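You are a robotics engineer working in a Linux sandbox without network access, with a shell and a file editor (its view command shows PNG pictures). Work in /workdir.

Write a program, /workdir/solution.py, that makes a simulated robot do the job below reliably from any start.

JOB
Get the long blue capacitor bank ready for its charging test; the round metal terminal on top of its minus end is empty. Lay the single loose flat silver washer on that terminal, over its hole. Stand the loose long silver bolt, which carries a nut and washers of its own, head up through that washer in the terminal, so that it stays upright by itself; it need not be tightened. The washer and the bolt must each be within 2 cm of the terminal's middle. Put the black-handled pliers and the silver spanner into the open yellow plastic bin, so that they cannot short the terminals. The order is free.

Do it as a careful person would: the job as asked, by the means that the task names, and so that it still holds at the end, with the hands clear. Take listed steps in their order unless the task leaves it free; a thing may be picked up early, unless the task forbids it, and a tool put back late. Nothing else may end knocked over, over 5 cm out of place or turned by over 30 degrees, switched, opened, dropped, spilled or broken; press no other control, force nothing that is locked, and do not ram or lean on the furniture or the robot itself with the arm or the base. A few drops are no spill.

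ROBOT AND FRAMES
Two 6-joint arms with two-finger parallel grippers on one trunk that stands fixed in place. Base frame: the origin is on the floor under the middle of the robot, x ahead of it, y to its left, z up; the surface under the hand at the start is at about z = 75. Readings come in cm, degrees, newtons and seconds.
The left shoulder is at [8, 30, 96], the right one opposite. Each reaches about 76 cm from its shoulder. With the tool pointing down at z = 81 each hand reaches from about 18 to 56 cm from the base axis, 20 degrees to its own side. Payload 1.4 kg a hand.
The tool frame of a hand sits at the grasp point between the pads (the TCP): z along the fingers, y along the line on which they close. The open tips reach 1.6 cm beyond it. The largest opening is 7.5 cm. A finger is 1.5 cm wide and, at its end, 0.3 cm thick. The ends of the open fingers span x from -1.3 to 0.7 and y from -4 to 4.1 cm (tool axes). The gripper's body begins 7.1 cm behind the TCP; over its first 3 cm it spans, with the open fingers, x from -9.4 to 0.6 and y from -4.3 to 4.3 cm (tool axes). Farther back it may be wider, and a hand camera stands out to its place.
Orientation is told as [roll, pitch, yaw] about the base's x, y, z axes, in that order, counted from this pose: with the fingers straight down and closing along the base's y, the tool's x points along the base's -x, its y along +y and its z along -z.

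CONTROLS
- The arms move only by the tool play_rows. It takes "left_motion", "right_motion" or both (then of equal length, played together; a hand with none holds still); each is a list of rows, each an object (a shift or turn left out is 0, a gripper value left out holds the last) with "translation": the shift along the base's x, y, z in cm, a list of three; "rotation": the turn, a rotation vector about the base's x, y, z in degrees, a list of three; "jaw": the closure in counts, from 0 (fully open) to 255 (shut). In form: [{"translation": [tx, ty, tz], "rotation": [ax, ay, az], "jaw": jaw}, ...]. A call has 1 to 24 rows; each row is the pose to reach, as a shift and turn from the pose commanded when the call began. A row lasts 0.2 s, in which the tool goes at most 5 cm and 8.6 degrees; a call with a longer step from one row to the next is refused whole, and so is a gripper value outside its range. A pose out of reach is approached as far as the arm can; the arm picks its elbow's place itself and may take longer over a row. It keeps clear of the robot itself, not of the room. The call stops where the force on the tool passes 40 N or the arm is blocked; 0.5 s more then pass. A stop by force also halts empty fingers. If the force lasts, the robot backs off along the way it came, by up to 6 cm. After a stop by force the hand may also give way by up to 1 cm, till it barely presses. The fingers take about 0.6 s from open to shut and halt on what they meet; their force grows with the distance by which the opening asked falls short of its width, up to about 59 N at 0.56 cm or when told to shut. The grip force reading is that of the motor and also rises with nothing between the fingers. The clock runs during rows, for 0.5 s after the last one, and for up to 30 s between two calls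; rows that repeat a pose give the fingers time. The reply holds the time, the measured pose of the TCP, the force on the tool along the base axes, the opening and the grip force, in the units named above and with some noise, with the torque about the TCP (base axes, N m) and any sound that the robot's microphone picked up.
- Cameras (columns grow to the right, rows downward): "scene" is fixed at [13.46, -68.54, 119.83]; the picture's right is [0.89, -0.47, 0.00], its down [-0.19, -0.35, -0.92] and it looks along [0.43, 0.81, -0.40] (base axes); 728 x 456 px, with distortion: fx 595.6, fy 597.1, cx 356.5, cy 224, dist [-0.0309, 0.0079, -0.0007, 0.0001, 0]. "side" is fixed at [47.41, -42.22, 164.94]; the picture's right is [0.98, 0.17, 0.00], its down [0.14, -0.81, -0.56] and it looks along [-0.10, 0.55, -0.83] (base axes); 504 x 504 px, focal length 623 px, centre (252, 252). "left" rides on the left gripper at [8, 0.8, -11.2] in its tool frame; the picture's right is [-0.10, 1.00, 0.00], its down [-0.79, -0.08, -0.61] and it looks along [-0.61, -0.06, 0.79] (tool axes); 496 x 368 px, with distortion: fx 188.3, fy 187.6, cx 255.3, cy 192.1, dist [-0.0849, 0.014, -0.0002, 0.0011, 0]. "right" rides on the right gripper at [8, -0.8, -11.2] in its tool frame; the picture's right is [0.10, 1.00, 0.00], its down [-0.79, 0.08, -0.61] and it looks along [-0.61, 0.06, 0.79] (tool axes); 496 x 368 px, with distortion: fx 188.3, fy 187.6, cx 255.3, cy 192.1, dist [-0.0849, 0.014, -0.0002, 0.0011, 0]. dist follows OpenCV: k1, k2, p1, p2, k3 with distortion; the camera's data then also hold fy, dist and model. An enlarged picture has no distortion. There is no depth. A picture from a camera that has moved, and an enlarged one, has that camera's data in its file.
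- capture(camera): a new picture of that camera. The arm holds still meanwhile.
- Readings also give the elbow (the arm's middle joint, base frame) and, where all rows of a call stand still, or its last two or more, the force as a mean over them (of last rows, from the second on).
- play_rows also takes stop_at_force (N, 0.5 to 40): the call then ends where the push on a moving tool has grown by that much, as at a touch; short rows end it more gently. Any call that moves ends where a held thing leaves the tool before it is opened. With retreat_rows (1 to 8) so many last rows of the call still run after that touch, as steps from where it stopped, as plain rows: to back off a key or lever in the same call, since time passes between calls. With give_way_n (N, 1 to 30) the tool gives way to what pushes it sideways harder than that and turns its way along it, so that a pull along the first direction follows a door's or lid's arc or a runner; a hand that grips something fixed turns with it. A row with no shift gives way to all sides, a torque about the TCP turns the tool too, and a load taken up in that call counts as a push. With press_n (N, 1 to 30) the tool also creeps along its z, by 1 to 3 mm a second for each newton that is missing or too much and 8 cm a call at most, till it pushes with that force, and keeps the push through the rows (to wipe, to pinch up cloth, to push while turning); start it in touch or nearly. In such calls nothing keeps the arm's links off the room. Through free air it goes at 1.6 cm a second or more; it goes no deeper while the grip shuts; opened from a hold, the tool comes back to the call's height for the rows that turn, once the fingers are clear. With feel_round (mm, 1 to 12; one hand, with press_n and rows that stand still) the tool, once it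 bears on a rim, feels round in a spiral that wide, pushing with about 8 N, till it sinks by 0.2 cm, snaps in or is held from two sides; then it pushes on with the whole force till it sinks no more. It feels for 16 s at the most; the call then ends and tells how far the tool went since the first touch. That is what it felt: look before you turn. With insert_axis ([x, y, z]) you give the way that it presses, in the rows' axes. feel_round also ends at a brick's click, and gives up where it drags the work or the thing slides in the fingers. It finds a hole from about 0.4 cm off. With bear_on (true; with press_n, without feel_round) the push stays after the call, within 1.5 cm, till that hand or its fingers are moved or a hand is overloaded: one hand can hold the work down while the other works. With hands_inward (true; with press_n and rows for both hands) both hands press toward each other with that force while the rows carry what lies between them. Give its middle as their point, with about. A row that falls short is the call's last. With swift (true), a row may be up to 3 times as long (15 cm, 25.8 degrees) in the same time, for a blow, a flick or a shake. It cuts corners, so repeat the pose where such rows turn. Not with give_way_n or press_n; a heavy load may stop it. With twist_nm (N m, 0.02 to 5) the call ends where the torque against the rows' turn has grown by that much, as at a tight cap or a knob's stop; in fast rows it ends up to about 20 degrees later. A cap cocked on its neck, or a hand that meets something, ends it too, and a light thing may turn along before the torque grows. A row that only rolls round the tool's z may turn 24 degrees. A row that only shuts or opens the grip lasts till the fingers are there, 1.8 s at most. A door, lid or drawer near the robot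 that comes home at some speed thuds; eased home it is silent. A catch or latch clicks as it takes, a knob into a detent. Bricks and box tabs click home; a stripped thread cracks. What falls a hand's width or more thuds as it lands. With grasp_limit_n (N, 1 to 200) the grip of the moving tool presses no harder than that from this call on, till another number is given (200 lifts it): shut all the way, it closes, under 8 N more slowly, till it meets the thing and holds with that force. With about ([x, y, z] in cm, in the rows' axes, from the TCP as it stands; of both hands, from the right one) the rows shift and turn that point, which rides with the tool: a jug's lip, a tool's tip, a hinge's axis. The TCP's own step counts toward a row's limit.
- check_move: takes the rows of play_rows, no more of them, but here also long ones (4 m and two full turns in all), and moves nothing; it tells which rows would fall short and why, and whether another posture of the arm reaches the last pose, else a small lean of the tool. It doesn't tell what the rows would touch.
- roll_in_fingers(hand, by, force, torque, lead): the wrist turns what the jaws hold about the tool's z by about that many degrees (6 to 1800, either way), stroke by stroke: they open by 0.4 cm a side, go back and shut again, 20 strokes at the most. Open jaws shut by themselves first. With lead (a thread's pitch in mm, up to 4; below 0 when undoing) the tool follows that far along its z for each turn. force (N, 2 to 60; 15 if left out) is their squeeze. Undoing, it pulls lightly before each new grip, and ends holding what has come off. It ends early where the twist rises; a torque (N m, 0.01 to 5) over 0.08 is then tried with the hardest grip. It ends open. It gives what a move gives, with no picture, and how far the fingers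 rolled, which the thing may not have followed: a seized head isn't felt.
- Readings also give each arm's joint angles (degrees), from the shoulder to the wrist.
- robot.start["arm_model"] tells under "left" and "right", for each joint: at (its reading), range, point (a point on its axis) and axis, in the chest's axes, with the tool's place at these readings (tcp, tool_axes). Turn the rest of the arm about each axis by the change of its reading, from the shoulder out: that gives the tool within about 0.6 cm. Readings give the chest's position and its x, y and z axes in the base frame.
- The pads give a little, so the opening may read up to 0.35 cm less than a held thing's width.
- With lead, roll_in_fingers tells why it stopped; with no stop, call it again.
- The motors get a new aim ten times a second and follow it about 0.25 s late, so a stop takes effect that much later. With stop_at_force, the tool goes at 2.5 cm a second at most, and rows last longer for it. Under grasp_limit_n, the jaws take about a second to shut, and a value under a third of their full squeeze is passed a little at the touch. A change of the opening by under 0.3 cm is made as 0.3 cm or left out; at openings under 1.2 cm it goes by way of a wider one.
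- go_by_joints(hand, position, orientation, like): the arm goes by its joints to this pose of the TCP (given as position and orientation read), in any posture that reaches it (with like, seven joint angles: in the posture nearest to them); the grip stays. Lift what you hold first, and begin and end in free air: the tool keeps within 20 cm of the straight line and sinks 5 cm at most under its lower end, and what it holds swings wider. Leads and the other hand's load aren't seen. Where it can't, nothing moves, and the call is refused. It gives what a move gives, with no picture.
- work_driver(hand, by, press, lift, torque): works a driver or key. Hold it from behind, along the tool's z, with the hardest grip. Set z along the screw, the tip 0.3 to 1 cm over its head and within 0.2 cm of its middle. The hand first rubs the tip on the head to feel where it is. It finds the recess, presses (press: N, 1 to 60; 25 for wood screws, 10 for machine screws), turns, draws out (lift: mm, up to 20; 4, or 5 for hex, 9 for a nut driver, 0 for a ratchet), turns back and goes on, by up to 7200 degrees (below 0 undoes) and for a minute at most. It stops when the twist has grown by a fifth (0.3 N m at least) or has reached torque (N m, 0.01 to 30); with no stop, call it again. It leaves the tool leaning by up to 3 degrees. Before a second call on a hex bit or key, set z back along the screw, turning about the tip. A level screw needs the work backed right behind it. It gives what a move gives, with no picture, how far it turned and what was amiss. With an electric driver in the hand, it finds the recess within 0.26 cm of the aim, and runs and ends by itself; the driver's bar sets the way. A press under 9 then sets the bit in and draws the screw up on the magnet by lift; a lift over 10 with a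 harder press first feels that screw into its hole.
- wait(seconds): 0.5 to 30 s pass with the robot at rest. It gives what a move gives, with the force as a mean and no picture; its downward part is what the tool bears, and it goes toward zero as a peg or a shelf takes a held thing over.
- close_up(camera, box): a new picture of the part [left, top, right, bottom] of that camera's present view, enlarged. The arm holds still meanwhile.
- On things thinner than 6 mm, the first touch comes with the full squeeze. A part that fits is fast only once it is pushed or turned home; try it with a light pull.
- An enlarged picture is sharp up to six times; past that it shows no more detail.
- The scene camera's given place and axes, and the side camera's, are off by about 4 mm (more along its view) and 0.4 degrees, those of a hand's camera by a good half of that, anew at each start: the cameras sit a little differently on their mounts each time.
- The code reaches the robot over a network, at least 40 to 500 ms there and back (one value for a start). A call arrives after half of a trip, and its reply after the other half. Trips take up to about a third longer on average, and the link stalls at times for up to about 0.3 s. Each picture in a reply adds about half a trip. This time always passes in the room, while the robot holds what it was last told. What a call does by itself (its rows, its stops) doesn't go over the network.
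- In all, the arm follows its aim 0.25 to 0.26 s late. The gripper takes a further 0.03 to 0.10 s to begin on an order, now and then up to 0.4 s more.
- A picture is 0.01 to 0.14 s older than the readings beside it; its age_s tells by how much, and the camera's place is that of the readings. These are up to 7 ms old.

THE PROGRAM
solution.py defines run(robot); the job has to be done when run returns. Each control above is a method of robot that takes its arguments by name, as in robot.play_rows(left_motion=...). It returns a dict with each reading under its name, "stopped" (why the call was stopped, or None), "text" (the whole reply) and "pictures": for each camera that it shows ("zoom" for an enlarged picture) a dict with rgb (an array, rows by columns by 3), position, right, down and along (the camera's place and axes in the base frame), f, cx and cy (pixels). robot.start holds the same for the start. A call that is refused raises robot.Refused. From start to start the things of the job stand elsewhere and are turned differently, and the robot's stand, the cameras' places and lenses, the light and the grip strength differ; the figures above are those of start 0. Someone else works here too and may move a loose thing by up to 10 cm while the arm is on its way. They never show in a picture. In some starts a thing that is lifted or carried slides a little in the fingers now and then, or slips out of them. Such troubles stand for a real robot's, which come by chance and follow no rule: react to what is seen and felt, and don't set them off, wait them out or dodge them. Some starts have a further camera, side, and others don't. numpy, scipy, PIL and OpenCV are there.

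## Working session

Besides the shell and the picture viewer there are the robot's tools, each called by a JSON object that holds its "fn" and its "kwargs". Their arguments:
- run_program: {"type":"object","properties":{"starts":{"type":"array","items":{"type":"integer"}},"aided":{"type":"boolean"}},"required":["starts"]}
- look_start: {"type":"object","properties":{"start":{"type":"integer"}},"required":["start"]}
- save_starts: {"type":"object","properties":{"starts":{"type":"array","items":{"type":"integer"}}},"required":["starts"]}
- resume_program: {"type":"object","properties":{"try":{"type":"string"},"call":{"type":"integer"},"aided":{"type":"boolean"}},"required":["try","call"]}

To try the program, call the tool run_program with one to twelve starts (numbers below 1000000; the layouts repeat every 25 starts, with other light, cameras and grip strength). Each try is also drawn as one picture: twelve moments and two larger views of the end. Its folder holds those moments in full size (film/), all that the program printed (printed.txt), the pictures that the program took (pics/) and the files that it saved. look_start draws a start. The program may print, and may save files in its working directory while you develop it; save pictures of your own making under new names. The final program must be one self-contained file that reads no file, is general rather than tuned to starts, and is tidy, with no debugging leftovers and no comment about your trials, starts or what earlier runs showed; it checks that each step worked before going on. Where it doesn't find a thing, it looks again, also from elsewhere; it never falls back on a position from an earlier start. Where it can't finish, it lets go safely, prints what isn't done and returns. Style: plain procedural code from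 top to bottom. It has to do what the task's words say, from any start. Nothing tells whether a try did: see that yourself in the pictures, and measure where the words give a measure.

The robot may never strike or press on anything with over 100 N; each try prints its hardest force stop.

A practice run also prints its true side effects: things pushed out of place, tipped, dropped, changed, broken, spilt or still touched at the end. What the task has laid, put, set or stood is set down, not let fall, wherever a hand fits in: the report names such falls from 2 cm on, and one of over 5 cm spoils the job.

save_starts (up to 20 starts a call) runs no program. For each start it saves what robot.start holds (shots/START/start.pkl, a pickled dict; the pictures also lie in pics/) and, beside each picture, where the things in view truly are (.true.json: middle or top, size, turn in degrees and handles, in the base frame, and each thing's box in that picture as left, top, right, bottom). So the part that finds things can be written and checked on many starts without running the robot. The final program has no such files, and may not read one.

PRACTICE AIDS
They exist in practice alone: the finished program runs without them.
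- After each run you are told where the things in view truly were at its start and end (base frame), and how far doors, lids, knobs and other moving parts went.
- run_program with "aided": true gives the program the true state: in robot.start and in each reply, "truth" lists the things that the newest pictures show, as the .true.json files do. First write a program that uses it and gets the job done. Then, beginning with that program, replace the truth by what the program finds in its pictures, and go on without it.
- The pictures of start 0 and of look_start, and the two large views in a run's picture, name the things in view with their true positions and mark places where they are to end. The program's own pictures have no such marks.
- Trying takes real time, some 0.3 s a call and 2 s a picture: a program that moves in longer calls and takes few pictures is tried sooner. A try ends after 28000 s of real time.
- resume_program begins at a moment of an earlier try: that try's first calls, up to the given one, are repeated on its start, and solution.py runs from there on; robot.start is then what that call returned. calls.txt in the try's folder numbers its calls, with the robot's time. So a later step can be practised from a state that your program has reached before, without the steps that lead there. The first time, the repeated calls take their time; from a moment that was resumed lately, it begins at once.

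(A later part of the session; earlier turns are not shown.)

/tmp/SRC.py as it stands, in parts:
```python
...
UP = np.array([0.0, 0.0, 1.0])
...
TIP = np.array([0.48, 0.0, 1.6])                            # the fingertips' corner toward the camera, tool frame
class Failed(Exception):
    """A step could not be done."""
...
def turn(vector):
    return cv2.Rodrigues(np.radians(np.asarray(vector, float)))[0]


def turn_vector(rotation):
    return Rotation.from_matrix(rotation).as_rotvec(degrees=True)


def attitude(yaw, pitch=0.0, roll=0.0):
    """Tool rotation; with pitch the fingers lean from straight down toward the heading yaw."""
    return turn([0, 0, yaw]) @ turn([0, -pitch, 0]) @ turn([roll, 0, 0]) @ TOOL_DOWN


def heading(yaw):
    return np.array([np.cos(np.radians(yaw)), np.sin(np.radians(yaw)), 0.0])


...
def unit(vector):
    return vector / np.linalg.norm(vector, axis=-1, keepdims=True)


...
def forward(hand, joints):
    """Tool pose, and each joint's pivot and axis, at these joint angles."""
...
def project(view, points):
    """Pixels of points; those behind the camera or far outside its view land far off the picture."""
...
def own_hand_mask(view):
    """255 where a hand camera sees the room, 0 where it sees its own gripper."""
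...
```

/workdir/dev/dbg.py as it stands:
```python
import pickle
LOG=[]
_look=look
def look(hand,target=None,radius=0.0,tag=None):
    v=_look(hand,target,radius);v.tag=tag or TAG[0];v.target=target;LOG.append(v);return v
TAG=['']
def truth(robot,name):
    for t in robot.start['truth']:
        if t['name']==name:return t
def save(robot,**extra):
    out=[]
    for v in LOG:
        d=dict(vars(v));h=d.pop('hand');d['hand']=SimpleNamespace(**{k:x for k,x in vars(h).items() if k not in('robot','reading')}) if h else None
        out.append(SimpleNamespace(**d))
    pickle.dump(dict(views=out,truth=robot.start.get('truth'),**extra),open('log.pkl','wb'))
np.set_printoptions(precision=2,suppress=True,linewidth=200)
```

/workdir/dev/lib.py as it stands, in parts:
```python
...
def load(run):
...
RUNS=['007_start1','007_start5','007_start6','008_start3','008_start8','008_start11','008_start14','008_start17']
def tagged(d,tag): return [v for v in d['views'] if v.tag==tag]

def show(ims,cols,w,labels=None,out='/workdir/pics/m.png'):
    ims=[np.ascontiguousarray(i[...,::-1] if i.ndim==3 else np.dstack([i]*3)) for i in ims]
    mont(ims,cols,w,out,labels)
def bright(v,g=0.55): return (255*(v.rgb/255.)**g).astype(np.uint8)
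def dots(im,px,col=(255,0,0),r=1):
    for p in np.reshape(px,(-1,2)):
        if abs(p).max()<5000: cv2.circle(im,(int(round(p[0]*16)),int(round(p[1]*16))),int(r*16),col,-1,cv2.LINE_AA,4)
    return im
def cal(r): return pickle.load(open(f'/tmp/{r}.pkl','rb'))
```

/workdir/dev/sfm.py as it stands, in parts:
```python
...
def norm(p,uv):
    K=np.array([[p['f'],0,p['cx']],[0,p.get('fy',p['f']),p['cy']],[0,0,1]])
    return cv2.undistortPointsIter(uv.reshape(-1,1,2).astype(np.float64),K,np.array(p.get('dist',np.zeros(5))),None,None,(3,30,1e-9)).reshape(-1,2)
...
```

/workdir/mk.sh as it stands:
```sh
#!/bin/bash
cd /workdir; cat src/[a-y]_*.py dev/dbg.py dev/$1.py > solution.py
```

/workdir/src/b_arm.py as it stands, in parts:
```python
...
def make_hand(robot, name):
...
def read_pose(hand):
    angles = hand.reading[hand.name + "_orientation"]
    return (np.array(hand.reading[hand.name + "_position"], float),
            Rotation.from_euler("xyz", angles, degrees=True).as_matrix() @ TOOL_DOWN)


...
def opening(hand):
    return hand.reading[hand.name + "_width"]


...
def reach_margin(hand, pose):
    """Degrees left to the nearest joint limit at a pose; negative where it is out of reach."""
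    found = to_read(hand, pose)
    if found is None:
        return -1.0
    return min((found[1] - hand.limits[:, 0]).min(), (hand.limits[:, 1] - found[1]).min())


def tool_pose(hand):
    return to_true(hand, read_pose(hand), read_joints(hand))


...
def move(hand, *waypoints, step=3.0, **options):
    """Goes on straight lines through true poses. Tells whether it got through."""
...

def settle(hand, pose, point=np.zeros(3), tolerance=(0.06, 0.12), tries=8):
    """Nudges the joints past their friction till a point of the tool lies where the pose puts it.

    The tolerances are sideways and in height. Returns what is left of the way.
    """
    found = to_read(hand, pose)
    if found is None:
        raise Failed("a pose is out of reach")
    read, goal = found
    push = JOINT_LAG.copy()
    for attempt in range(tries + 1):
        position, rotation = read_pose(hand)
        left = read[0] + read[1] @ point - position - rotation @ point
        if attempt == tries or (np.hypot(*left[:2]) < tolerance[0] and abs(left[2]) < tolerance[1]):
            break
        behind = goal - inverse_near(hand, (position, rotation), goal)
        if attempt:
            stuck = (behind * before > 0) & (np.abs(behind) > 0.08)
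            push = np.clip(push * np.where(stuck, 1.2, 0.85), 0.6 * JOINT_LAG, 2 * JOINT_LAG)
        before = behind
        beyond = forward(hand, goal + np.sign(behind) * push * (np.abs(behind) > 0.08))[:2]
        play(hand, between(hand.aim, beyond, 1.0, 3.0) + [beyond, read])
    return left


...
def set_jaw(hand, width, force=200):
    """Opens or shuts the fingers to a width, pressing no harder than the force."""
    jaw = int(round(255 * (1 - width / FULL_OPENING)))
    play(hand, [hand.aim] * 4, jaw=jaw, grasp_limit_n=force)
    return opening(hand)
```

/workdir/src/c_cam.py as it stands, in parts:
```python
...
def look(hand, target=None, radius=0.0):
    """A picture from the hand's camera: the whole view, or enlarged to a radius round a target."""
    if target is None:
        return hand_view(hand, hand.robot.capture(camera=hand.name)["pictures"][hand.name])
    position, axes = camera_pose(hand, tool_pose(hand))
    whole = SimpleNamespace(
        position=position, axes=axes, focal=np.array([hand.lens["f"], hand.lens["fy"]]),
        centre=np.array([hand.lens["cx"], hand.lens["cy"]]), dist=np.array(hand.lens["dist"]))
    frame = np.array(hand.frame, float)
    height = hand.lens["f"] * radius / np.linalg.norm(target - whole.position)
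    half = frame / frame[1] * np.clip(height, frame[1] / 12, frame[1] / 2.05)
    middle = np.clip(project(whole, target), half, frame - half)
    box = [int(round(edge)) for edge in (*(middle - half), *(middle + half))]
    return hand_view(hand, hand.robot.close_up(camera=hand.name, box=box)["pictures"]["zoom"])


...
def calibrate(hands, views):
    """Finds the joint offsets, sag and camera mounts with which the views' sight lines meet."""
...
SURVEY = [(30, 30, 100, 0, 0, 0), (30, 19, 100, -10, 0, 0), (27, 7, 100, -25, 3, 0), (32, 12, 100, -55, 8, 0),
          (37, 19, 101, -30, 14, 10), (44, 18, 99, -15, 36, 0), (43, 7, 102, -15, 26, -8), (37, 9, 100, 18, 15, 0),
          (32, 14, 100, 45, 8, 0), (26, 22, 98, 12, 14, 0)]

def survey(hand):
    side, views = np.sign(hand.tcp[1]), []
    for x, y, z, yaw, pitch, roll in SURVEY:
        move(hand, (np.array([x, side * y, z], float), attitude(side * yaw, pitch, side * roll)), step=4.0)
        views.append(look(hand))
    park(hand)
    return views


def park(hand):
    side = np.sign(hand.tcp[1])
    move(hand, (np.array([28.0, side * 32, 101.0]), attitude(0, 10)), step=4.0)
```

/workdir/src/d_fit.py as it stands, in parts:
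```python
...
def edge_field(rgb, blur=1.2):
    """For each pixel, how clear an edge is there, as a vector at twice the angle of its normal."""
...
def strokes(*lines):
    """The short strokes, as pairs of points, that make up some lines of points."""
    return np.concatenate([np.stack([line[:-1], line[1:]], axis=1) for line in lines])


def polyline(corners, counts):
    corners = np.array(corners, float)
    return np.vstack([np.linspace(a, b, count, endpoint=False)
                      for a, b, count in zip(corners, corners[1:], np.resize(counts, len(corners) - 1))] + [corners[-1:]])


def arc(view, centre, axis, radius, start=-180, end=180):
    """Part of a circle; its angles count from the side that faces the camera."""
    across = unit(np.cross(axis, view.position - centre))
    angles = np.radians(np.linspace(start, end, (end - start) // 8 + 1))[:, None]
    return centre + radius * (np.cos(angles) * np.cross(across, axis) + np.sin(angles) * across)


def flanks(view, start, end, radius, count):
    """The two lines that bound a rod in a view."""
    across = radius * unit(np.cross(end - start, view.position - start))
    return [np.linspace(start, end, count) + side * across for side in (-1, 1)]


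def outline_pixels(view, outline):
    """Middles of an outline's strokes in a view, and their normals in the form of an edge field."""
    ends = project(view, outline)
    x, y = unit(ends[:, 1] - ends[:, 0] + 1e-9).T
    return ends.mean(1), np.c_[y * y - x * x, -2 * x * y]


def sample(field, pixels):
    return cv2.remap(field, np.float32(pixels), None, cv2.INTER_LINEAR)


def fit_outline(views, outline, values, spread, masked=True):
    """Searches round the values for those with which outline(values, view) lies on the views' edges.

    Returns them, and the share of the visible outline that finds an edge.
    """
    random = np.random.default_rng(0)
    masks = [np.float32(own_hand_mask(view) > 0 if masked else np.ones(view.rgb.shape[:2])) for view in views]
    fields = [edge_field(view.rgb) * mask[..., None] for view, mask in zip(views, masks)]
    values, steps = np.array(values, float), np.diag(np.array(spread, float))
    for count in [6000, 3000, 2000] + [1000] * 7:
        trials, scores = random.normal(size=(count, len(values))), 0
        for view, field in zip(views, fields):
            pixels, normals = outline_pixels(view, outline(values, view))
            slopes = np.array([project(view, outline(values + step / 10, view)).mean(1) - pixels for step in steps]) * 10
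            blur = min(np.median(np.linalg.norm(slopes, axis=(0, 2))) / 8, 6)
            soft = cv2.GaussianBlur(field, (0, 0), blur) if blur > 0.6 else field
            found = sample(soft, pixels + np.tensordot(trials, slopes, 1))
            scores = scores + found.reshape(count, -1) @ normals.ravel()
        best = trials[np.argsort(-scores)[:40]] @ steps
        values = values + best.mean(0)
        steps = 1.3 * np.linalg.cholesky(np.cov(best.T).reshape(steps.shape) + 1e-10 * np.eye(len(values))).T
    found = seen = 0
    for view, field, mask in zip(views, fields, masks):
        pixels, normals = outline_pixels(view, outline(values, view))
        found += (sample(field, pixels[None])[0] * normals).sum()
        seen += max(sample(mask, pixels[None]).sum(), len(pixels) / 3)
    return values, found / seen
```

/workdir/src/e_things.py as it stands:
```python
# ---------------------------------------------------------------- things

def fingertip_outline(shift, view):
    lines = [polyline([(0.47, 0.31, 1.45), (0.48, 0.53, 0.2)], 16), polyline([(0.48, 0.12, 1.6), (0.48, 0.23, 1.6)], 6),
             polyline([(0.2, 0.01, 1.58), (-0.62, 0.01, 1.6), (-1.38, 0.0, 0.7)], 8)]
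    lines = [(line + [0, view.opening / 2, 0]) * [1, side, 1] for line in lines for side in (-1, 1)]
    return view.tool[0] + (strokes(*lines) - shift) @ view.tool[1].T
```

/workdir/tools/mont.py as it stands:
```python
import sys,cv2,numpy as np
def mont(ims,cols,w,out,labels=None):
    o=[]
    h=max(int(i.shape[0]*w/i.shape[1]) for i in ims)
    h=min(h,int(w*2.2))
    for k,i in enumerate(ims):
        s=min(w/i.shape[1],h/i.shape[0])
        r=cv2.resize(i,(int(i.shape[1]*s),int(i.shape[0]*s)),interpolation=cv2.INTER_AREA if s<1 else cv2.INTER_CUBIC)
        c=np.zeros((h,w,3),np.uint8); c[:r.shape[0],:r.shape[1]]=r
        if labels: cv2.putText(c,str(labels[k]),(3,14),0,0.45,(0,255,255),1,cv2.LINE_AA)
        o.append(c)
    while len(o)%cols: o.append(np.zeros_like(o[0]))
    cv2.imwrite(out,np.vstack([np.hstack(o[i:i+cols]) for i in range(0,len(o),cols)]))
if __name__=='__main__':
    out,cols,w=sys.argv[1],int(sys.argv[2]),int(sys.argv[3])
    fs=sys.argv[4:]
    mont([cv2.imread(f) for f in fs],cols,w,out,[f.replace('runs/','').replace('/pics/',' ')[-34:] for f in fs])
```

```bash
cd /workdir; python3 - <<'EOF'
s=open('src/d_fit.py').read()
i=s.index('def fit_outline')
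s=s[:i]+'''def fit_outline(views, outline, start, spread, masked=True):
    """Searches round the start for the values with which outline(values, view) lies on the views' edges.

    Returns them, and the share of the visible outline that finds an edge.
    """
    random = np.random.default_rng(0)
    masks = [np.float32(own_hand_mask(view) > 0 if masked else np.ones(view.rgb.shape[:2])) for view in views]
    fields = [edge_field(view.rgb) * mask[..., None] for view, mask in zip(views, masks)]
    start, steps = np.array(start, float), np.diag(np.array(spread, float))
    crowd, leader = random.normal(size=(12000, len(start))), np.zeros(len(start))
    for blur in (3.0, 2.5, 2.0, 1.5, 1.0, 0.7, 0.4, 0.2):
        scores, stiffness = -0.001 * (crowd ** 2).sum(1), 4 * np.eye(len(start))
        for view, field in zip(views, fields):
            values = start + leader @ steps
            pixels, normals = outline_pixels(view, outline(values, view))
            slopes = np.array([project(view, outline(values + step / 10, view)).mean(1) - pixels for step in steps]) * 10
            soft = cv2.GaussianBlur(field, (0, 0), blur) * np.hypot(1, blur / 1.2) if blur > 0.8 else field
            found = sample(soft, pixels + np.tensordot(crowd - leader, slopes, 1))
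            scores += found.reshape(len(crowd), -1) @ normals.ravel() / len(pixels) / len(views)
            angles = np.arctan2(normals[:, 1], normals[:, 0]) / 2
            across = slopes[..., 0] * np.cos(angles) + slopes[..., 1] * np.sin(angles)
            stiffness += across @ across.T / len(pixels) / len(views) / blur ** 2
        best = crowd[np.argsort(-scores)[:30]]
        leader = best[0]
        crowd = np.repeat(best, 80, axis=0)
        crowd += random.multivariate_normal(0 * leader, np.linalg.inv(stiffness), len(crowd))
        crowd[::80] = best
    values, found, seen = start + np.median(best, axis=0) @ steps, 0, 0
    for view, field, mask in zip(views, fields, masks):
        pixels, normals = outline_pixels(view, outline(values, view))
        found += (sample(field, pixels[None])[0] * normals).sum()
        seen += max(sample(mask, pixels[None]).sum(), len(pixels) / 3)
    return values, found / seen


'''
open('src/d_fit.py','w').write(s)
EOF
cat > /tmp/a.py <<'EOF'
exec(open('/workdir/dev/lib.py').read())
np.set_printoptions(precision=2)
import time
#          R1   h1  t1  rs  R2  h2   af  h3   rd  h4
M=np.array([1.35,.9,.2,.37,.83,6.1,.65,6.68,.535,6.8])
def bolt(x,M,v):
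    R1,h1,t1,rs,R2,h2,af,h3,rd,h4=M
    ax=unit(UP+np.r_[x[3:5],0]);f=x[:3]
    e=unit(np.cross(heading(x[5]),ax));g=np.cross(ax,e)
    a=np.radians(np.arange(7)*60)[:,None]
    hexa=f+h3*ax+af/.866*(np.cos(a)*e+np.sin(a)*g)
    return strokes(arc(v,f+h1*ax,ax,R1,-136,136),arc(v,f+(h1-t1)*ax,ax,R1,-48,48),*flanks(v,f+2.4*ax,f+4.8*ax,rs,12),arc(v,f+h2*ax,ax,R2,-96,96),polyline(hexa,4),arc(v,f+h4*ax,ax,rd)[::2])
G=[];t=time.time()
for r in RUNS:
    d=cal(r);B=np.array(d['T']['minus terminal bolt']['centre']);B[2]=75
    for v in tagged(d,'bolt')[1:]:
        v.B=B;G.append(v)
        x,q=fit_outline([v],lambda x,v:bolt(np.r_[x[:3],0,0,x[3]],M,v),np.r_[B,0],[.5,.5,.3,20]);v.x=np.r_[x[:3],0,0,x[3]]
print(time.time()-t)
for it in range(3):
    for v in G:
        v.x,v.q=fit_outline([v],lambda x,v:bolt(x,M,v),v.x,[.1,.1,.1,.01,.01,12])
    for idx in([1,2],[3],[4,5],[6,7],[8,9]):
        def f(x,v):
            m=M.copy();m[idx]=x;return bolt(v.x,m,v)
        M[idx],q=fit_outline(G,f,M[idx],[.03]*len(idx))
    print(M.round(3),q)
for a,b in zip(G[::2],G[1::2]):print(a.x[:3]-a.B,np.degrees(a.x[3:5]),round(a.x[5]%60),round(a.q,2),b.x[:3]-a.B,np.degrees(b.x[3:5]),round(b.x[5]%60),round(b.q,2))
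show([dots(cv2.resize(bright(v,.6),None,fx=2,fy=2,interpolation=cv2.INTER_CUBIC),2*project(v,bolt(v.x,M,v).mean(1))+.5,r=1.2)[:,330:690] for v in G[4:10]],6,300)
EOF
python3 /tmp/a.py
```

```text
1.8695313930511475
[1.35 0.91 0.25 0.21 0.85 6.13 0.61 6.71 0.53 6.79] 0.5997015730853131
[1.35 0.92 0.25 0.21 0.87 6.16 0.6  6.71 0.53 6.8 ] 0.639176987012796
[1.35 0.92 0.26 0.22 0.88 6.16 0.6  6.71 0.52 6.81] 0.6535009555772626
[-0.12  0.13  0.09] [0.57 0.43] 25 0.62 [-0.07  0.11  0.05] [0.62 0.5 ] 26 0.68
[-0.24 -0.04  0.03] [ 0.48 -0.13] 24 0.6 [-0.23 -0.08  0.03] [ 0.51 -0.01] 25 0.66
[-0.25 -0.04  0.2 ] [0.91 0.27] 26 0.62 [-0.13 -0.13  0.13] [0.96 0.29] 25 0.66
[ 0.81 -0.1   0.94] [-0.55  0.82] 25 0.66 [-0.2  -0.04  0.26] [0.7  0.73] 26 0.68
[-0.16 -0.1   0.04] [0.38 0.18] 25 0.61 [-0.06 -0.1   0.01] [0.49 0.24] 26 0.65
[-0.21  0.15  0.14] [0.62 0.61] 24 0.62 [-0.21  0.13  0.1 ] [0.69 0.61] 25 0.66
[-0.16  0.06  0.13] [0.27 0.33] 25 0.63 [-0.16  0.08  0.12] [0.34 0.31] 26 0.68
[-0.05  0.14 -0.07] [0.28 0.46] 25 0.64 [-0.04  0.12 -0.03] [0.3  0.67] 25 0.69
```

View /workdir/pics/m.png

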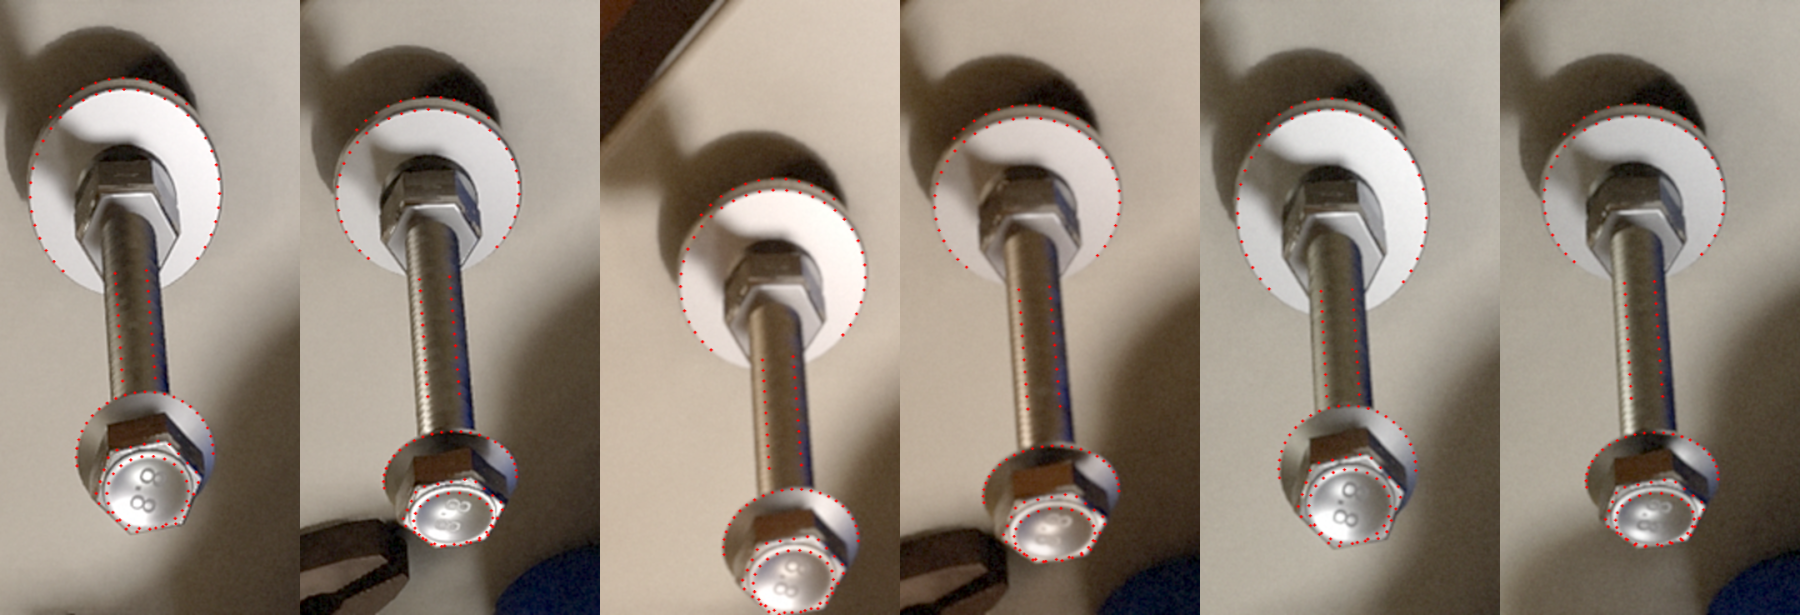

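```bash
cd /workdir; cat > /tmp/a.py <<'EOF'
exec(open('/workdir/dev/lib.py').read())
for r in('008_start3','008_start17'):
  d=cal(r)
  for v in d['views']:
    if v.hand and v.hand.name=='left' and v.tag not in('survey','tips'):
        p,R=forward(v.hand,v.joints)[:2];print(v.tag,v.joints,v.read[0]-p,turn_vector(v.read[1]@R.T),v.tool[0],v.position)
print(v.hand and v.hand.limits.T,d['hands']['left'].limits.T)
EOF
python3 /tmp/a.py; sed -n 52,66p runs/008_start3/calls.txt | cut -c1-200
```

```text
term [15.1 23.2 76.3 50.2 91.3 -0.5] [-0.04 -0.03  0.04] [-0.    0.03 -0.04] [ 50.18  18.02 100.2 ] [ 37.9   22.17 104.61]
term [15.1 28.1 77.8 48.4 91.2 -0.7] [-0.03 -0.04  0.03] [-0.02  0.   -0.03] [50.41 17.93 95.63] [ 38.53  22.02 101.05]
washer [ 24.   54.6  25.6  79.5 102.3  20.3] [-0.09 -0.02 -0.79] [ 0.38  0.96 -0.07] [53.3  10.34 97.18] [ 41.2   11.18 103.51]
washer [ 22.7  60.3  35.3  61.5 102.2  19.3] [-0.03 -0.04  0.01] [-0.06  0.05 -0.03] [57.65  9.93 89.47] [45.21 10.78 95.11]
washer [ 22.6  68.8  38.3  53.7 100.5  19.5] [0.03 0.04 0.06] [-0.02 -0.06 -0.01] [57.83  9.52 80.43] [45.8  10.48 86.9 ]
bolt [ 13.7  14.5  80.7  74.   87.4 -16.8] [-0.08 -0.03 -0.29] [0.06 0.3  0.01] [ 39.03  21.92 101.05] [ 30.1   28.   109.45]
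bolt [  4.5   5.2 117.4  39.5  74.5 -32.6] [ 0.03 -0.02  0.05] [0.02 0.01 0.04] [37.79 25.16 91.04] [28.99 33.81 96.96]
bolt [  4.6   9.1 124.   26.4  74.5 -32.5] [-0.01  0.    0.01] [0.03 0.02 0.02] [38.66 25.06 86.87] [29.61 33.74 92.36]
term [25.4 12.  90.5 42.  96.9  7.4] [ 0.01  0.04 -0.02] [0.01 0.01 0.07] [45.43 13.4  99.87] [ 33.36  17.22 104.34]
term [25.  16.2 93.5 39.  95.9  7.4] [0.04 0.03 0.01] [ 0.07 -0.04  0.02] [45.55 13.35 95.6 ] [ 33.85  17.12 100.99]
washer [ 33.   43.9  40.8  72.1 104.2  28.8] [ 0.01  0.04 -0.05] [0.07 0.12 0.06] [49.14  5.09 99.27] [ 37.39   5.78 105.73]
washer [ 30.9  50.6  52.   53.6 103.6  27.2] [0.03 0.01 0.03] [-0.01 -0.05  0.09] [53.16  4.74 89.36] [41.37  5.35 95.75]
washer [ 30.7  54.2  65.8  36.  103.6  27.3] [ 0.01 -0.03  0.  ] [ 0.03 -0.02 -0.05] [53.31  4.81 80.48] [41.5   5.41 86.84]
bolt [25.9  5.  91.6 67.3 90.2 -4.9] [ 0.01 -0.01  0.  ] [ 0.03 -0.01 -0.03] [ 34.64  16.94 100.97] [ 25.87  22.61 109.41]
bolt [ 17.  -10.4 129.5  32.4  79.8 -21.1] [0.08 0.01 0.02] [ 0.05 -0.16  0.03] [33.61 20.43 91.93] [24.61 28.69 97.49]
bolt [ 17.1  -5.6 137.9  18.3  79.8 -21.1] [ 0.06  0.03 -0.  ] [ 0.04 -0.08  0.03] [33.98 20.28 86.99] [24.9  28.58 92.38]
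None [[-148.  -88.    2.  -88.    2. -118.]
 [ 173.  118.  175.   88.  178.  118.]]
52 67.6 s play_rows
53 69.2 s play_rows
54 69.4 s close_up
55 70.9 s play_rows
56 71.2 s close_up
57 73.0 s play_rows
58 73.2 s close_up
59 75.0 s play_rows
60 75.2 s close_up
61 77.0 s play_rows
62 77.2 s close_up
63 78.8 s play_rows
64 80.5 s play_rows
65 82.8 s play_rows
66 83.1 s close_up
```

```bash
cd /workdir; python3 - <<'EOF'
s=open('src/b_arm.py').read()
s=s.replace('''def settle(hand, pose''','''def come_to_rest(hand):
    for _ in range(8):
        before = read_pose(hand)[0]
        hand.reading = hand.robot.wait(seconds=0.5)
        if np.linalg.norm(read_pose(hand)[0] - before) < 0.04:
            return


def settle(hand, pose''')
open('src/b_arm.py','w').write(s)
s=open('src/c_cam.py').read()
s=s.replace('''    if target is None:
        return hand_view''','''    come_to_rest(hand)
    if target is None:
        return hand_view''')
i=s.index('def survey(hand)')
s=s[:i]+'''def survey(hand):
    """Pictures of the bench from many sides. On the way, measures where the camera sits on the hand."""
    side, views, tips = np.sign(hand.tcp[1]), [], []
    for number, (x, y, z, yaw, pitch, roll) in enumerate(SURVEY):
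        move(hand, (np.array([x, side * y, z], float), attitude(side * yaw, pitch, side * roll)), step=4.0)
        views.append(look(hand))
        if number in (2, 5, 6):
            tips.append(look(hand, views[-1].tool[0], 4.0))
    hand.mount_shift, share = fit_outline(tips, fingertip_outline, np.zeros(3), [0.25] * 3, masked=False)
    if share < 0.4:
        raise Failed(f"the {hand.name} camera does not show the fingertips")
    park(hand)
    return views


def park(hand):
    side = np.sign(hand.tcp[1])
    move(hand, (np.array([28.0, side * 32, 101.0]), attitude(0, 10)), step=4.0)


'''
open('src/c_cam.py','w').write(s)
open('src/e_things.py','a').write('''WASHER_HEIGHT = 0.28
BOLT_LENGTH, BOLT_FLANGE = 6.8, 6.2                         # heights above the bolt's tip


def tilted(slopes):
    return unit(np.r_[slopes, 1.0])


def washer_outline(values, view):
    """Values: the middle of its top face, and the slopes of its axis."""
    top, axis = values[:3], tilted(values[3:5])
    low = top - WASHER_HEIGHT * axis
    return strokes(arc(view, top, axis, 1.165), arc(view, top, axis, 0.63),
                   arc(view, low, axis, 1.18, -56, 56), arc(view, low, axis, 0.63, 140, 220))


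def terminal_outline(values, view):
    """Values: the middle of its top face, and the slopes of its axis."""
    top, axis = values[:3], tilted(values[3:5])
    return strokes(arc(view, top, axis, 1.04), arc(view, top, axis, 0.407))


def bolt_outline(values, view):
    """Values: its tip, the slopes of its axis, and the heading of a flat of its head."""
    tip, axis = values[:3], tilted(values[3:5])
    corner = unit(np.cross(heading(values[5]), axis))
    hexagon = [tip + 6.71 * axis + 0.7 * turn(60 * k * axis) @ corner for k in range(7)]
    return np.concatenate([
        strokes(arc(view, tip + 0.92 * axis, axis, 1.35, -136, 136), arc(view, tip + 0.66 * axis, axis, 1.35, -48, 48),
                *flanks(view, tip + 2.4 * axis, tip + 4.8 * axis, 0.38, 12),
                arc(view, tip + 6.16 * axis, axis, 0.875, -96, 96), polyline(hexagon, 4)),
        strokes(arc(view, tip + 6.8 * axis, axis, 0.525))[::2]])


''')
open('dev/dbg.py','w').write('''import pickle,os
LOG=[];TAG=[''];CALLS=[0];FITS=[]
_look=look
def look(hand,target=None,radius=0.0,tag=None):
    v=_look(hand,target,radius);v.tag=tag or TAG[0];v.target=target;v.fits=[];v.call=CALLS[0];v.truth=TRUTH[0];LOG.append(v);return v
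_fit=fit_outline
def fit_outline(views,outline,start,spread,masked=True):
    x,q=_fit(views,outline,start,spread,masked)
    for v in views:
        if hasattr(v,'fits'):v.fits.append((outline.__name__,x,q,project(v,outline(x,v).mean(1))))
    return x,q
TRUTH=[None]
class Counted:
    def __init__(s,r):s.r=r;s.start=r.start;s.Refused=r.Refused
    def __getattr__(s,k):
        f=getattr(s.r,k)
        def g(**a):
            CALLS[0]+=1;o=f(**a)
            if o.get('truth'):TRUTH[0]=o['truth']
            if o.get('stopped') or 'hear' in o.get('text','') :print('   call',CALLS[0],k,'stopped:',o.get('stopped'))
            return o
        return g
def truth(robot,name):
    for t in (TRUTH[0] or [])+robot.start.get('truth',[]):
        if t['name']==name:return t
def bare(h):return SimpleNamespace(**{k:x for k,x in vars(h).items() if k not in('robot','reading')})
def save(robot,**extra):
    out=[]
    for v in LOG:
        d=dict(vars(v));h=d.pop('hand');d['hand']=bare(h) if h else None
        out.append(SimpleNamespace(**d))
    pickle.dump(dict(views=out,truth=robot.start.get('truth'),**extra),open('log.pkl','wb'))
def checkpoint(name,hands,**state):
    print('checkpoint',name,'call',CALLS[0]);pickle.dump(([bare(h) for h in hands],state,CALLS[0]),open(name+'.pkl','wb'))
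def restore(robot,path):
    hands,state,CALLS[0]=pickle.load(open(path,'rb'))
    r=robot.wait(seconds=.5)
    for h in hands:h.robot=robot;h.reading=r
    return hands,state
np.set_printoptions(precision=2,suppress=True,linewidth=200)
''')
EOF
cat > dev/e5.py <<'EOF'
def tip_pose(point,R,tip=TIP):return (np.array(point,float)-R@tip,R)
def tip_now(h):
    p,R=tool_pose(h);return p+R@TIP
def see(h,outline,start,spread,radius,centre=None):
    v=look(h,np.array(start[:3]) if centre is None else centre,radius);return fit_outline([v],outline,start,spread)
def run(robot):
    robot=Counted(robot)
    try:go(robot)
    finally:save(robot)
def go(robot):
    L=make_hand(robot,'left')
    move(L,(L.tcp+[0,0,6],L.tool),(np.array([L.tcp[0]-3,L.tcp[1],100]),attitude(0,8)))
    TAG[0]='survey';views=survey(L);print(calibrate([L],views),L.offsets,L.sag,L.mount_shift)
    W=np.array(truth(robot,'washer')['centre']);B=np.array(truth(robot,'minus terminal bolt')['centre']);T=W+[-7.2,8.2,14.2];B[2]=75
    ok=lambda X,y,p:reach_margin(L,tip_pose(X,attitude(y,p)))>5
    pitch=next(p for p in range(5,50,3) if all(ok(X,-10,p) for X in(W,W+8*UP,T,T+4*UP)));print('pitch',pitch)
    R=attitude(-10,pitch);Rh=attitude(-10,max(pitch,30)+8);H=heading(-10)
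    TAG[0]='term';set_jaw(L,3.6)
    move(L,tip_pose(T+[-4,-3,9],Rh),tip_pose(T+4*UP,R))
    t,q=see(L,terminal_outline,np.r_[T,0,0],[.5,.5,.4,.01,.01],3);print('term',t[:3]-T,t[3:],q);T=t[:3]
    TAG[0]='washer'
    move(L,tip_pose(np.r_[W[:2]-[3,0],T[2]+4],Rh),tip_pose(W+8*UP,R))
    w,q=see(L,washer_outline,np.r_[W+.15*UP,0,0],[.5,.5,.4,.01,.01],3);print('washer',w[:3]-W,q)
    for d in(2,.8,-.4,-.4):
        goal=tip_pose(w[:3]+d*UP-.15*H,R);move(L,goal,step=1);left=settle(L,goal,TIP,tries=6 if d>0 else 1)
        w,q=see(L,washer_outline,w,[.15,.15,.15,.01,.01],2.5);print(d,'left',left,'washer',w[:3]-W,w[3:],round(q,2),'tip-w',tip_now(L)-w[:3],L.reading['left_ft_force'])
    checkpoint('at_washer',[L],T=T,w=w,B=B,pitch=pitch)
    print('width',set_jaw(L,0,20),L.reading['left_gripper_force'])
    w,q=see(L,washer_outline,w,[.15,.15,.15,.05,.05],2.5);print('washer',w[:3]-W,w[3:],round(q,2),'tip-w',tip_now(L)-w[:3])
    p,Q=tool_pose(L);held=Q.T@(w[:3]-p);print(held)
    move(L,(p+3*UP,Q),step=1);move(L,tip_pose(W+8*UP,R));p,Q=tool_pose(L)
    w,q=see(L,washer_outline,np.r_[p+Q@held,0,0],[.15,.15,.15,.1,.1],2.5);p,Q=tool_pose(L);held=Q.T@(w[:3]-p);print('held',held,w[3:],q,opening(L))
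    move(L,tip_pose(np.r_[W[:2]-[3,0],T[2]+4],Rh),tip_pose(T+4*UP,R));TAG[0]='place'
    for d in(3,1.5):
        goal=tip_pose(T+(d+.28)*UP,R,held);move(L,goal,step=1);left=settle(L,goal,held)
        v=look(L,T+d/2*UP,3);t,q=fit_outline([v],terminal_outline,np.r_[T,0,0],[.15,.15,.15,.01,.01]);p,Q=v.tool
        w,q2=fit_outline([v],washer_outline,np.r_[p+Q@held,0,0],[.1,.1,.1,.1,.1]);held=Q.T@(w[:3]-p)
        print(d,left,'term',t[:3]-T,round(q,2),'held',held,w[3:],round(q2,2))
        if q>.5:T=t[:3]
    for d in(.3,0,-.1):
        goal=tip_pose(T+(d+.28)*UP,R,held);move(L,goal,step=.5);left=settle(L,goal,held,tries=6 if d>0 else 1);print(d,left)
    look(L,T,2.5);set_jaw(L,3.6)
    w,q=see(L,washer_outline,np.r_[T+.28*UP,0,0],[.2,.2,.15,.03,.03],2.5);print('laid',w[:3]-T,w[3:],q)
    p,Q=tool_pose(L);move(L,(p+4*UP,Q),step=1)
    w,q=see(L,washer_outline,np.r_[T+.28*UP,0,0],[.2,.2,.15,.03,.03],2.5);print('laid',w[:3]-T,w[3:],q)
    checkpoint('laid',[L],T=T,w=w,B=B,pitch=pitch)
EOF
./mk.sh e5; cat > tools/v.py <<'EOF'
# python3 tools/v.py RUN tag[,tag] [cols width crop]
exec(open('/workdir/dev/lib.py').read())
d=load(sys.argv[1]);tags=sys.argv[2].split(',')
cols,w=(int(sys.argv[3]),int(sys.argv[4])) if len(sys.argv)>4 else (4,400)
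vs=[v for v in d['views'] if v.tag in tags]
if len(sys.argv)>5: vs=eval('vs['+sys.argv[5]+']')
ims=[]
for v in vs:
    im=bright(v,.7)
    for k,f in enumerate(v.fits): dots(im,f[3],[(255,0,0),(0,255,0),(255,0,255)][k%3],.8)
    ims.append(im)
show(ims,cols,w,[f"{v.tag} {v.call} "+' '.join('%.2f'%f[2] for f in v.fits) for v in vs])
EOF
```

```text
(no output)
```

{"fn": "run_program", "kwargs": {"starts": [1,3], "aided": true}}

```text
start 1: the program ran to its end; ended at 130 s after 111 calls; force stops 0; side effects: none; picture: runs/009_start1/film.png
truly, at the start (base frame, cm): washer middle [48.0, 5.0, 75.1], turned -90.0 degrees; supercapacitor bank middle [38.5, 29.9, 82.1], turned -82.0 degrees; minus terminal bolt middle [29.0, 20.0, 78.4], turned -90.0 degrees; pliers middle [33.8, 5.1, 75.6], turned 81.0 degrees; parts bin middle [48.0, -17.0, 81.2], turned -90.0 degrees; spanner middle [28.6, -18.1, 75.4], turned 84.0 degrees; marker pen middle [42.0, -39.0, 75.9], turned 7.0 degrees; minus terminal nut middle [29.0, 20.0, 76.5], turned to 90.0 degrees (shut 0.0, open 12470.0); minus terminal washer middle [29.0, 20.0, 75.8], slid to -0.02 (shut 0.0, open 4.3); plus terminal washer middle [36.3, 45.6, 89.4], slid to -0.0 (shut 0.0, open 2.7); plus spring washer middle [36.3, 45.6, 89.6], slid to 0.03 (shut 0.0, open 2.8); plus terminal nut middle [36.3, 45.6, 90.0], turned to 90.0 degrees (shut 0.0, open 7862.0); plus terminal bolt middle [36.3, 45.6, 91.1], turned -82.0 degrees; glass fuse middle [52.0, -28.5, 75.3], turned -65.0 degrees; pen middle [40.0, -46.0, 75.5], turned -6.0 degrees; ceramic fuse middle [56.0, -29.7, 75.3], turned -105.0 degrees
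truly, at the end (base frame, cm): washer middle [48.1, 5.1, 75.1], turned -84.0 degrees; supercapacitor bank middle [38.5, 29.9, 82.1], turned -82.0 degrees; minus terminal bolt middle [29.0, 20.0, 78.4], turned -90.0 degrees; pliers middle [33.8, 5.1, 75.6], turned 81.0 degrees; parts bin middle [48.0, -17.0, 81.2], turned -90.0 degrees; spanner middle [28.6, -18.1, 75.4], turned 84.0 degrees; marker pen middle [42.0, -39.0, 75.9], turned 7.0 degrees; glass fuse middle [52.0, -28.5, 75.3], turned -65.0 degrees; pen middle [40.0, -46.0, 75.5], turned -6.0 degrees; ceramic fuse middle [56.0, -29.7, 75.3], turned -105.0 degrees; black banana plug middle [55.1, 18.2, 78.3], turned -97.0 degrees; red banana plug middle [55.4, 20.1, 78.3], turned -97.0 degrees; minus terminal nut middle [29.0, 20.0, 76.5], turned to 90.0 degrees (shut 0.0, open 12470.0); pliers handle middle [31.7, 5.3, 75.6], turned to 5.0 degrees (shut 0.0, open 34.0); black clip lead middle [53.7, 9.3, 75.2]; minus terminal washer middle [29.0, 20.0, 75.8], slid to -0.02 (shut 0.0, open 4.3)
truly, parts that move: minus terminal nut turns from 0 (shut) to 12470 (open) degrees: 90 at the start, 90 to 90 on the way, 90 at the end; minus terminal washer slides from 0 (shut) to 43 (open) mm: -0.2 at the start, -0.2 to -0.2 on the way, -0.2 at the end; plus terminal washer slides from 0 (shut) to 27 (open) mm: -0 at the start, -0 to -0 on the way, -0 at the end; plus spring washer slides from 0 (shut) to 28 (open) mm: 0.3 at the start, 0.3 to 0.3 on the way, 0.3 at the end; plus terminal nut turns from 0 (shut) to 7862 (open) degrees: 90 at the start, 90 to 90 on the way, 90 at the end; pliers handle turns from 0 (shut) to 34 (open) degrees: 5 at the start, 5 to 5 on the way, 5 at the end; black alligator clip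 lever turns from 0 (shut) to 38 (open) degrees: -0 at the start, -0 to -0 on the way, -0 at the end; multimeter range dial turns from 0 (shut) to 180 (open) degrees: 54 at the start, 54 to 54 on the way, 54 at the end
[727] [ 0.02 -0.42  0.06  2.27 -1.93 -2.47] [0.   0.45 0.93 2.49 1.77 0.  ] [ 0.45 -0.05 -0.64]
pitch 5
term [-0.25  0.28  0.46] [-0.01 -0.01] 0.46274402786946844
washer [-0.17  0.12 -0.06] 0.441953476436735
2 left [ 0.09 -0.1   0.22] washer [-0.14 -0.13  0.21] [ 0.01 -0.01] 0.57 tip-w [-0.26  0.37  1.54] [1.2, -0.8, -0.6]
0.8 left [-0.14 -0.1  -0.22] washer [-0.18 -0.15  0.14] [ 0.01 -0.  ] 0.57 tip-w [-0.01  0.08  1.04] [-2.2, 2.2, 0.8]
-0.4 left [-0.11 -0.01 -0.12] washer [-0.17 -0.16  0.17] [ 0.02 -0.  ] 0.51 tip-w [-0.05  0.04 -0.31] [3.4, -2.7, 1.3]
-0.4 left [ 0.03 -0.03 -0.14] washer [-0.23 -0.18  0.2 ] [ 0.03 -0.  ] 0.52 tip-w [-0.09  0.08 -0.25] [-5.2, 3.0, 0.3]
checkpoint at_washer call 74
width 0.0 0.1
washer [-0.32  0.13  0.15] [-0.08  0.  ] 0.36 tip-w [ 0.24 -0.36  0.05]
[0.78 0.31 1.62]
held [ 1.12 -0.26  1.75] [0.01 0.09] 0.09817748429463614 0.0
3 [-0.    0.04 -0.02] term [ 0.02 -0.01  0.06] 0.64 held [ 0.82 -0.5   1.63] [-0.09  0.27] 0.04
1.5 [-0.   -0.    0.08] term [-0.11  0.05  0.1 ] 0.53 held [ 1.29 -0.37  1.91] [-0.03 -0.01] 0.22
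0.3 [-0.01 -0.   -0.01]
0 [ 0.1  -0.03  0.15]
-0.1 [0.1  0.02 0.07]
laid [ 0.02 -0.07  0.47] [-0.08 -0.  ] 0.22446441228612832
laid [-0.02 -0.06  0.83] [-0.16 -0.  ] 0.2364542027425224
checkpoint laid call 111

start 3: the program ran to its end; ended at 146 s after 121 calls; force stops 1, the hardest at 120 N; side effects: none; picture: runs/009_start3/film.png
truly, at the start (base frame, cm): washer middle [58.0, 10.0, 75.1], turned -90.0 degrees; supercapacitor bank middle [48.5, 34.9, 82.1], turned -82.0 degrees; minus terminal bolt middle [39.0, 25.0, 78.4], turned -90.0 degrees; pliers middle [43.8, 10.1, 75.6], turned 81.0 degrees; parts bin middle [58.0, -12.0, 81.2], turned -90.0 degrees; spanner middle [38.2, -10.0, 75.4], turned 83.0 degrees; minus terminal nut middle [39.0, 25.0, 76.5], turned to 90.0 degrees (shut 0.0, open 12470.0); minus terminal washer middle [39.0, 25.0, 75.8], slid to -0.02 (shut 0.0, open 4.3); marker pen middle [52.0, -34.0, 75.9], turned 7.0 degrees; pen middle [50.0, -41.0, 75.5], turned -6.0 degrees; plus terminal washer middle [46.3, 50.6, 89.4], slid to -0.0 (shut 0.0, open 2.7); plus spring washer middle [46.3, 50.6, 89.6], slid to 0.03 (shut 0.0, open 2.8); plus terminal nut middle [46.3, 50.6, 90.0], turned to 90.0 degrees (shut 0.0, open 7862.0); plus terminal bolt middle [46.3, 50.6, 91.1], turned -82.0 degrees; adapter minus wire middle [58.0, 36.6, 75.2]; pliers handle middle [41.7, 10.3, 75.6], turned to 5.0 degrees (shut 0.0, open 34.0)
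truly, at the end (base frame, cm): washer middle [58.1, 11.2, 75.1], turned -89.0 degrees; supercapacitor bank middle [48.5, 34.9, 82.1], turned -82.0 degrees; minus terminal bolt middle [39.0, 25.0, 78.4], turned -90.0 degrees; pliers middle [43.8, 10.1, 75.6], turned 81.0 degrees; parts bin middle [58.0, -12.0, 81.2], turned -90.0 degrees; spanner middle [38.2, -10.0, 75.4], turned 83.0 degrees; marker pen middle [52.0, -34.0, 75.9], turned 7.0 degrees; pen middle [50.0, -41.0, 75.5], turned -6.0 degrees; pliers handle middle [41.7, 10.3, 75.6], turned to 5.0 degrees (shut 0.0, open 34.0); black banana plug middle [65.1, 23.2, 78.3], turned -97.0 degrees; minus terminal nut middle [39.0, 25.0, 76.5], turned to 90.0 degrees (shut 0.0, open 12470.0); red banana plug middle [65.4, 25.1, 78.3], turned -97.0 degrees; black alligator clip middle [50.9, 4.3, 75.6], turned 138.0 degrees; minus terminal washer middle [39.0, 25.0, 75.8], slid to -0.02 (shut 0.0, open 4.3); black alligator clip lever middle [50.2, 4.0, 75.6], turned to -0.0 degrees (shut 0.0, open 38.0); black clip lead middle [63.7, 14.3, 75.2]
truly, parts that move: minus terminal nut turns from 0 (shut) to 12470 (open) degrees: 90 at the start, 90 to 90 on the way, 90 at the end; minus terminal washer slides from 0 (shut) to 43 (open) mm: -0.2 at the start, -0.2 to -0.2 on the way, -0.2 at the end; plus terminal washer slides from 0 (shut) to 27 (open) mm: -0 at the start, -0 to -0 on the way, -0 at the end; plus spring washer slides from 0 (shut) to 28 (open) mm: 0.3 at the start, 0.3 to 0.3 on the way, 0.3 at the end; plus terminal nut turns from 0 (shut) to 7862 (open) degrees: 90 at the start, 90 to 90 on the way, 90 at the end; pliers handle turns from 0 (shut) to 34 (open) degrees: 5 at the start, 5 to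 5 on the way, 5 at the end; black alligator clip lever turns from 0 (shut) to 38 (open) degrees: -0 at the start, -0 to -0 on the way, -0 at the end; multimeter range dial turns from 0 (shut) to 180 (open) degrees: 54 at the start, 54 to 54 on the way, 54 at the end
[765] [ 0.01 -0.35  0.21 -6.02 -1.36  0.46] [0.   0.5  0.66 1.85 1.77 0.  ] [0.1  0.13 0.16]
pitch 26
term [ 0.11  0.19 -0.06] [0.01 0.01] 0.7326147907077247
washer [ 0.3  -0.25  0.31] 0.5923114580053476
2 left [0.05 0.07 0.19] washer [ 0.28 -0.37  0.01] [-0.02 -0.  ] 0.57 tip-w [-0.17  0.07  2.1 ] [-0.1, 0.4, -0.9]
0.8 left [ 0.02 -0.    0.04] washer [ 0.17 -0.38  0.05] [-0.02 -0.  ] 0.56 tip-w [-0.04 -0.01  0.74] [-1.2, 0.3, 0.8]
-0.4 left [-0.06  0.02 -0.18] washer [ 0.09 -0.31  0.06] [-0.01  0.  ] 0.56 tip-w [-0.02 -0.07 -0.23] [-0.9, 0.5, 0.2]
-0.4 left [-0.18  0.09 -0.31] washer [ 0.11 -0.29  0.04] [-0.01  0.  ] 0.55 tip-w [ 0.04 -0.06 -0.04] [-4.4, 1.8, 0.5]
checkpoint at_washer call 77
   call 78 play_rows stopped: stopped in row 1 (left hand): the force on the tool passed its limit at 120 N (the readings are from after the stop); the commanded pose is now the measured one
width 2.11 0.1
washer [0.22 0.31 0.2 ] [-0.16 -0.04] 0.22 tip-w [-0.02 -0.69 -0.27]
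[0.46 0.69 1.31]
held [0.42 0.6  1.2 ] [-0.05 -0.1 ] -0.0027454530285079266 2.39
3 [-0.04 -0.05  0.01] term [-0.09 -0.19  0.03] 0.71 held [0.38 0.59 1.16] [-0.07 -0.01] 0.05
1.5 [ 0.02 -0.02 -0.05] term [ 0.04  0.1  -0.  ] 0.68 held [0.67 0.92 1.37] [ 0.12 -0.17] 0.13
0.3 [ 0.04 -0.08  0.04]
0 [ 0.09  0.07 -0.08]
-0.1 [-0.05 -0.07  0.08]
laid [-0.28  0.25  0.33] [-0.04 -0.12] 0.2723441526962507
laid [-0.39  0.12  0.11] [-0.12  0.11] 0.29582582643692557
checkpoint laid call 121
```

```bash
cd /workdir; python3 tools/v.py 009_start1 washer 3 480 1:6; cp pics/m.png pics/m1.png;python3 tools/v.py 009_start3 washer 3 480 1:6; python3 -c "
import cv2,numpy as np
cv2.imwrite('pics/m.png',np.vstack([cv2.imread('pics/m1.png'),cv2.imread('pics/m.png')]))"
```

```text
(no output)
```

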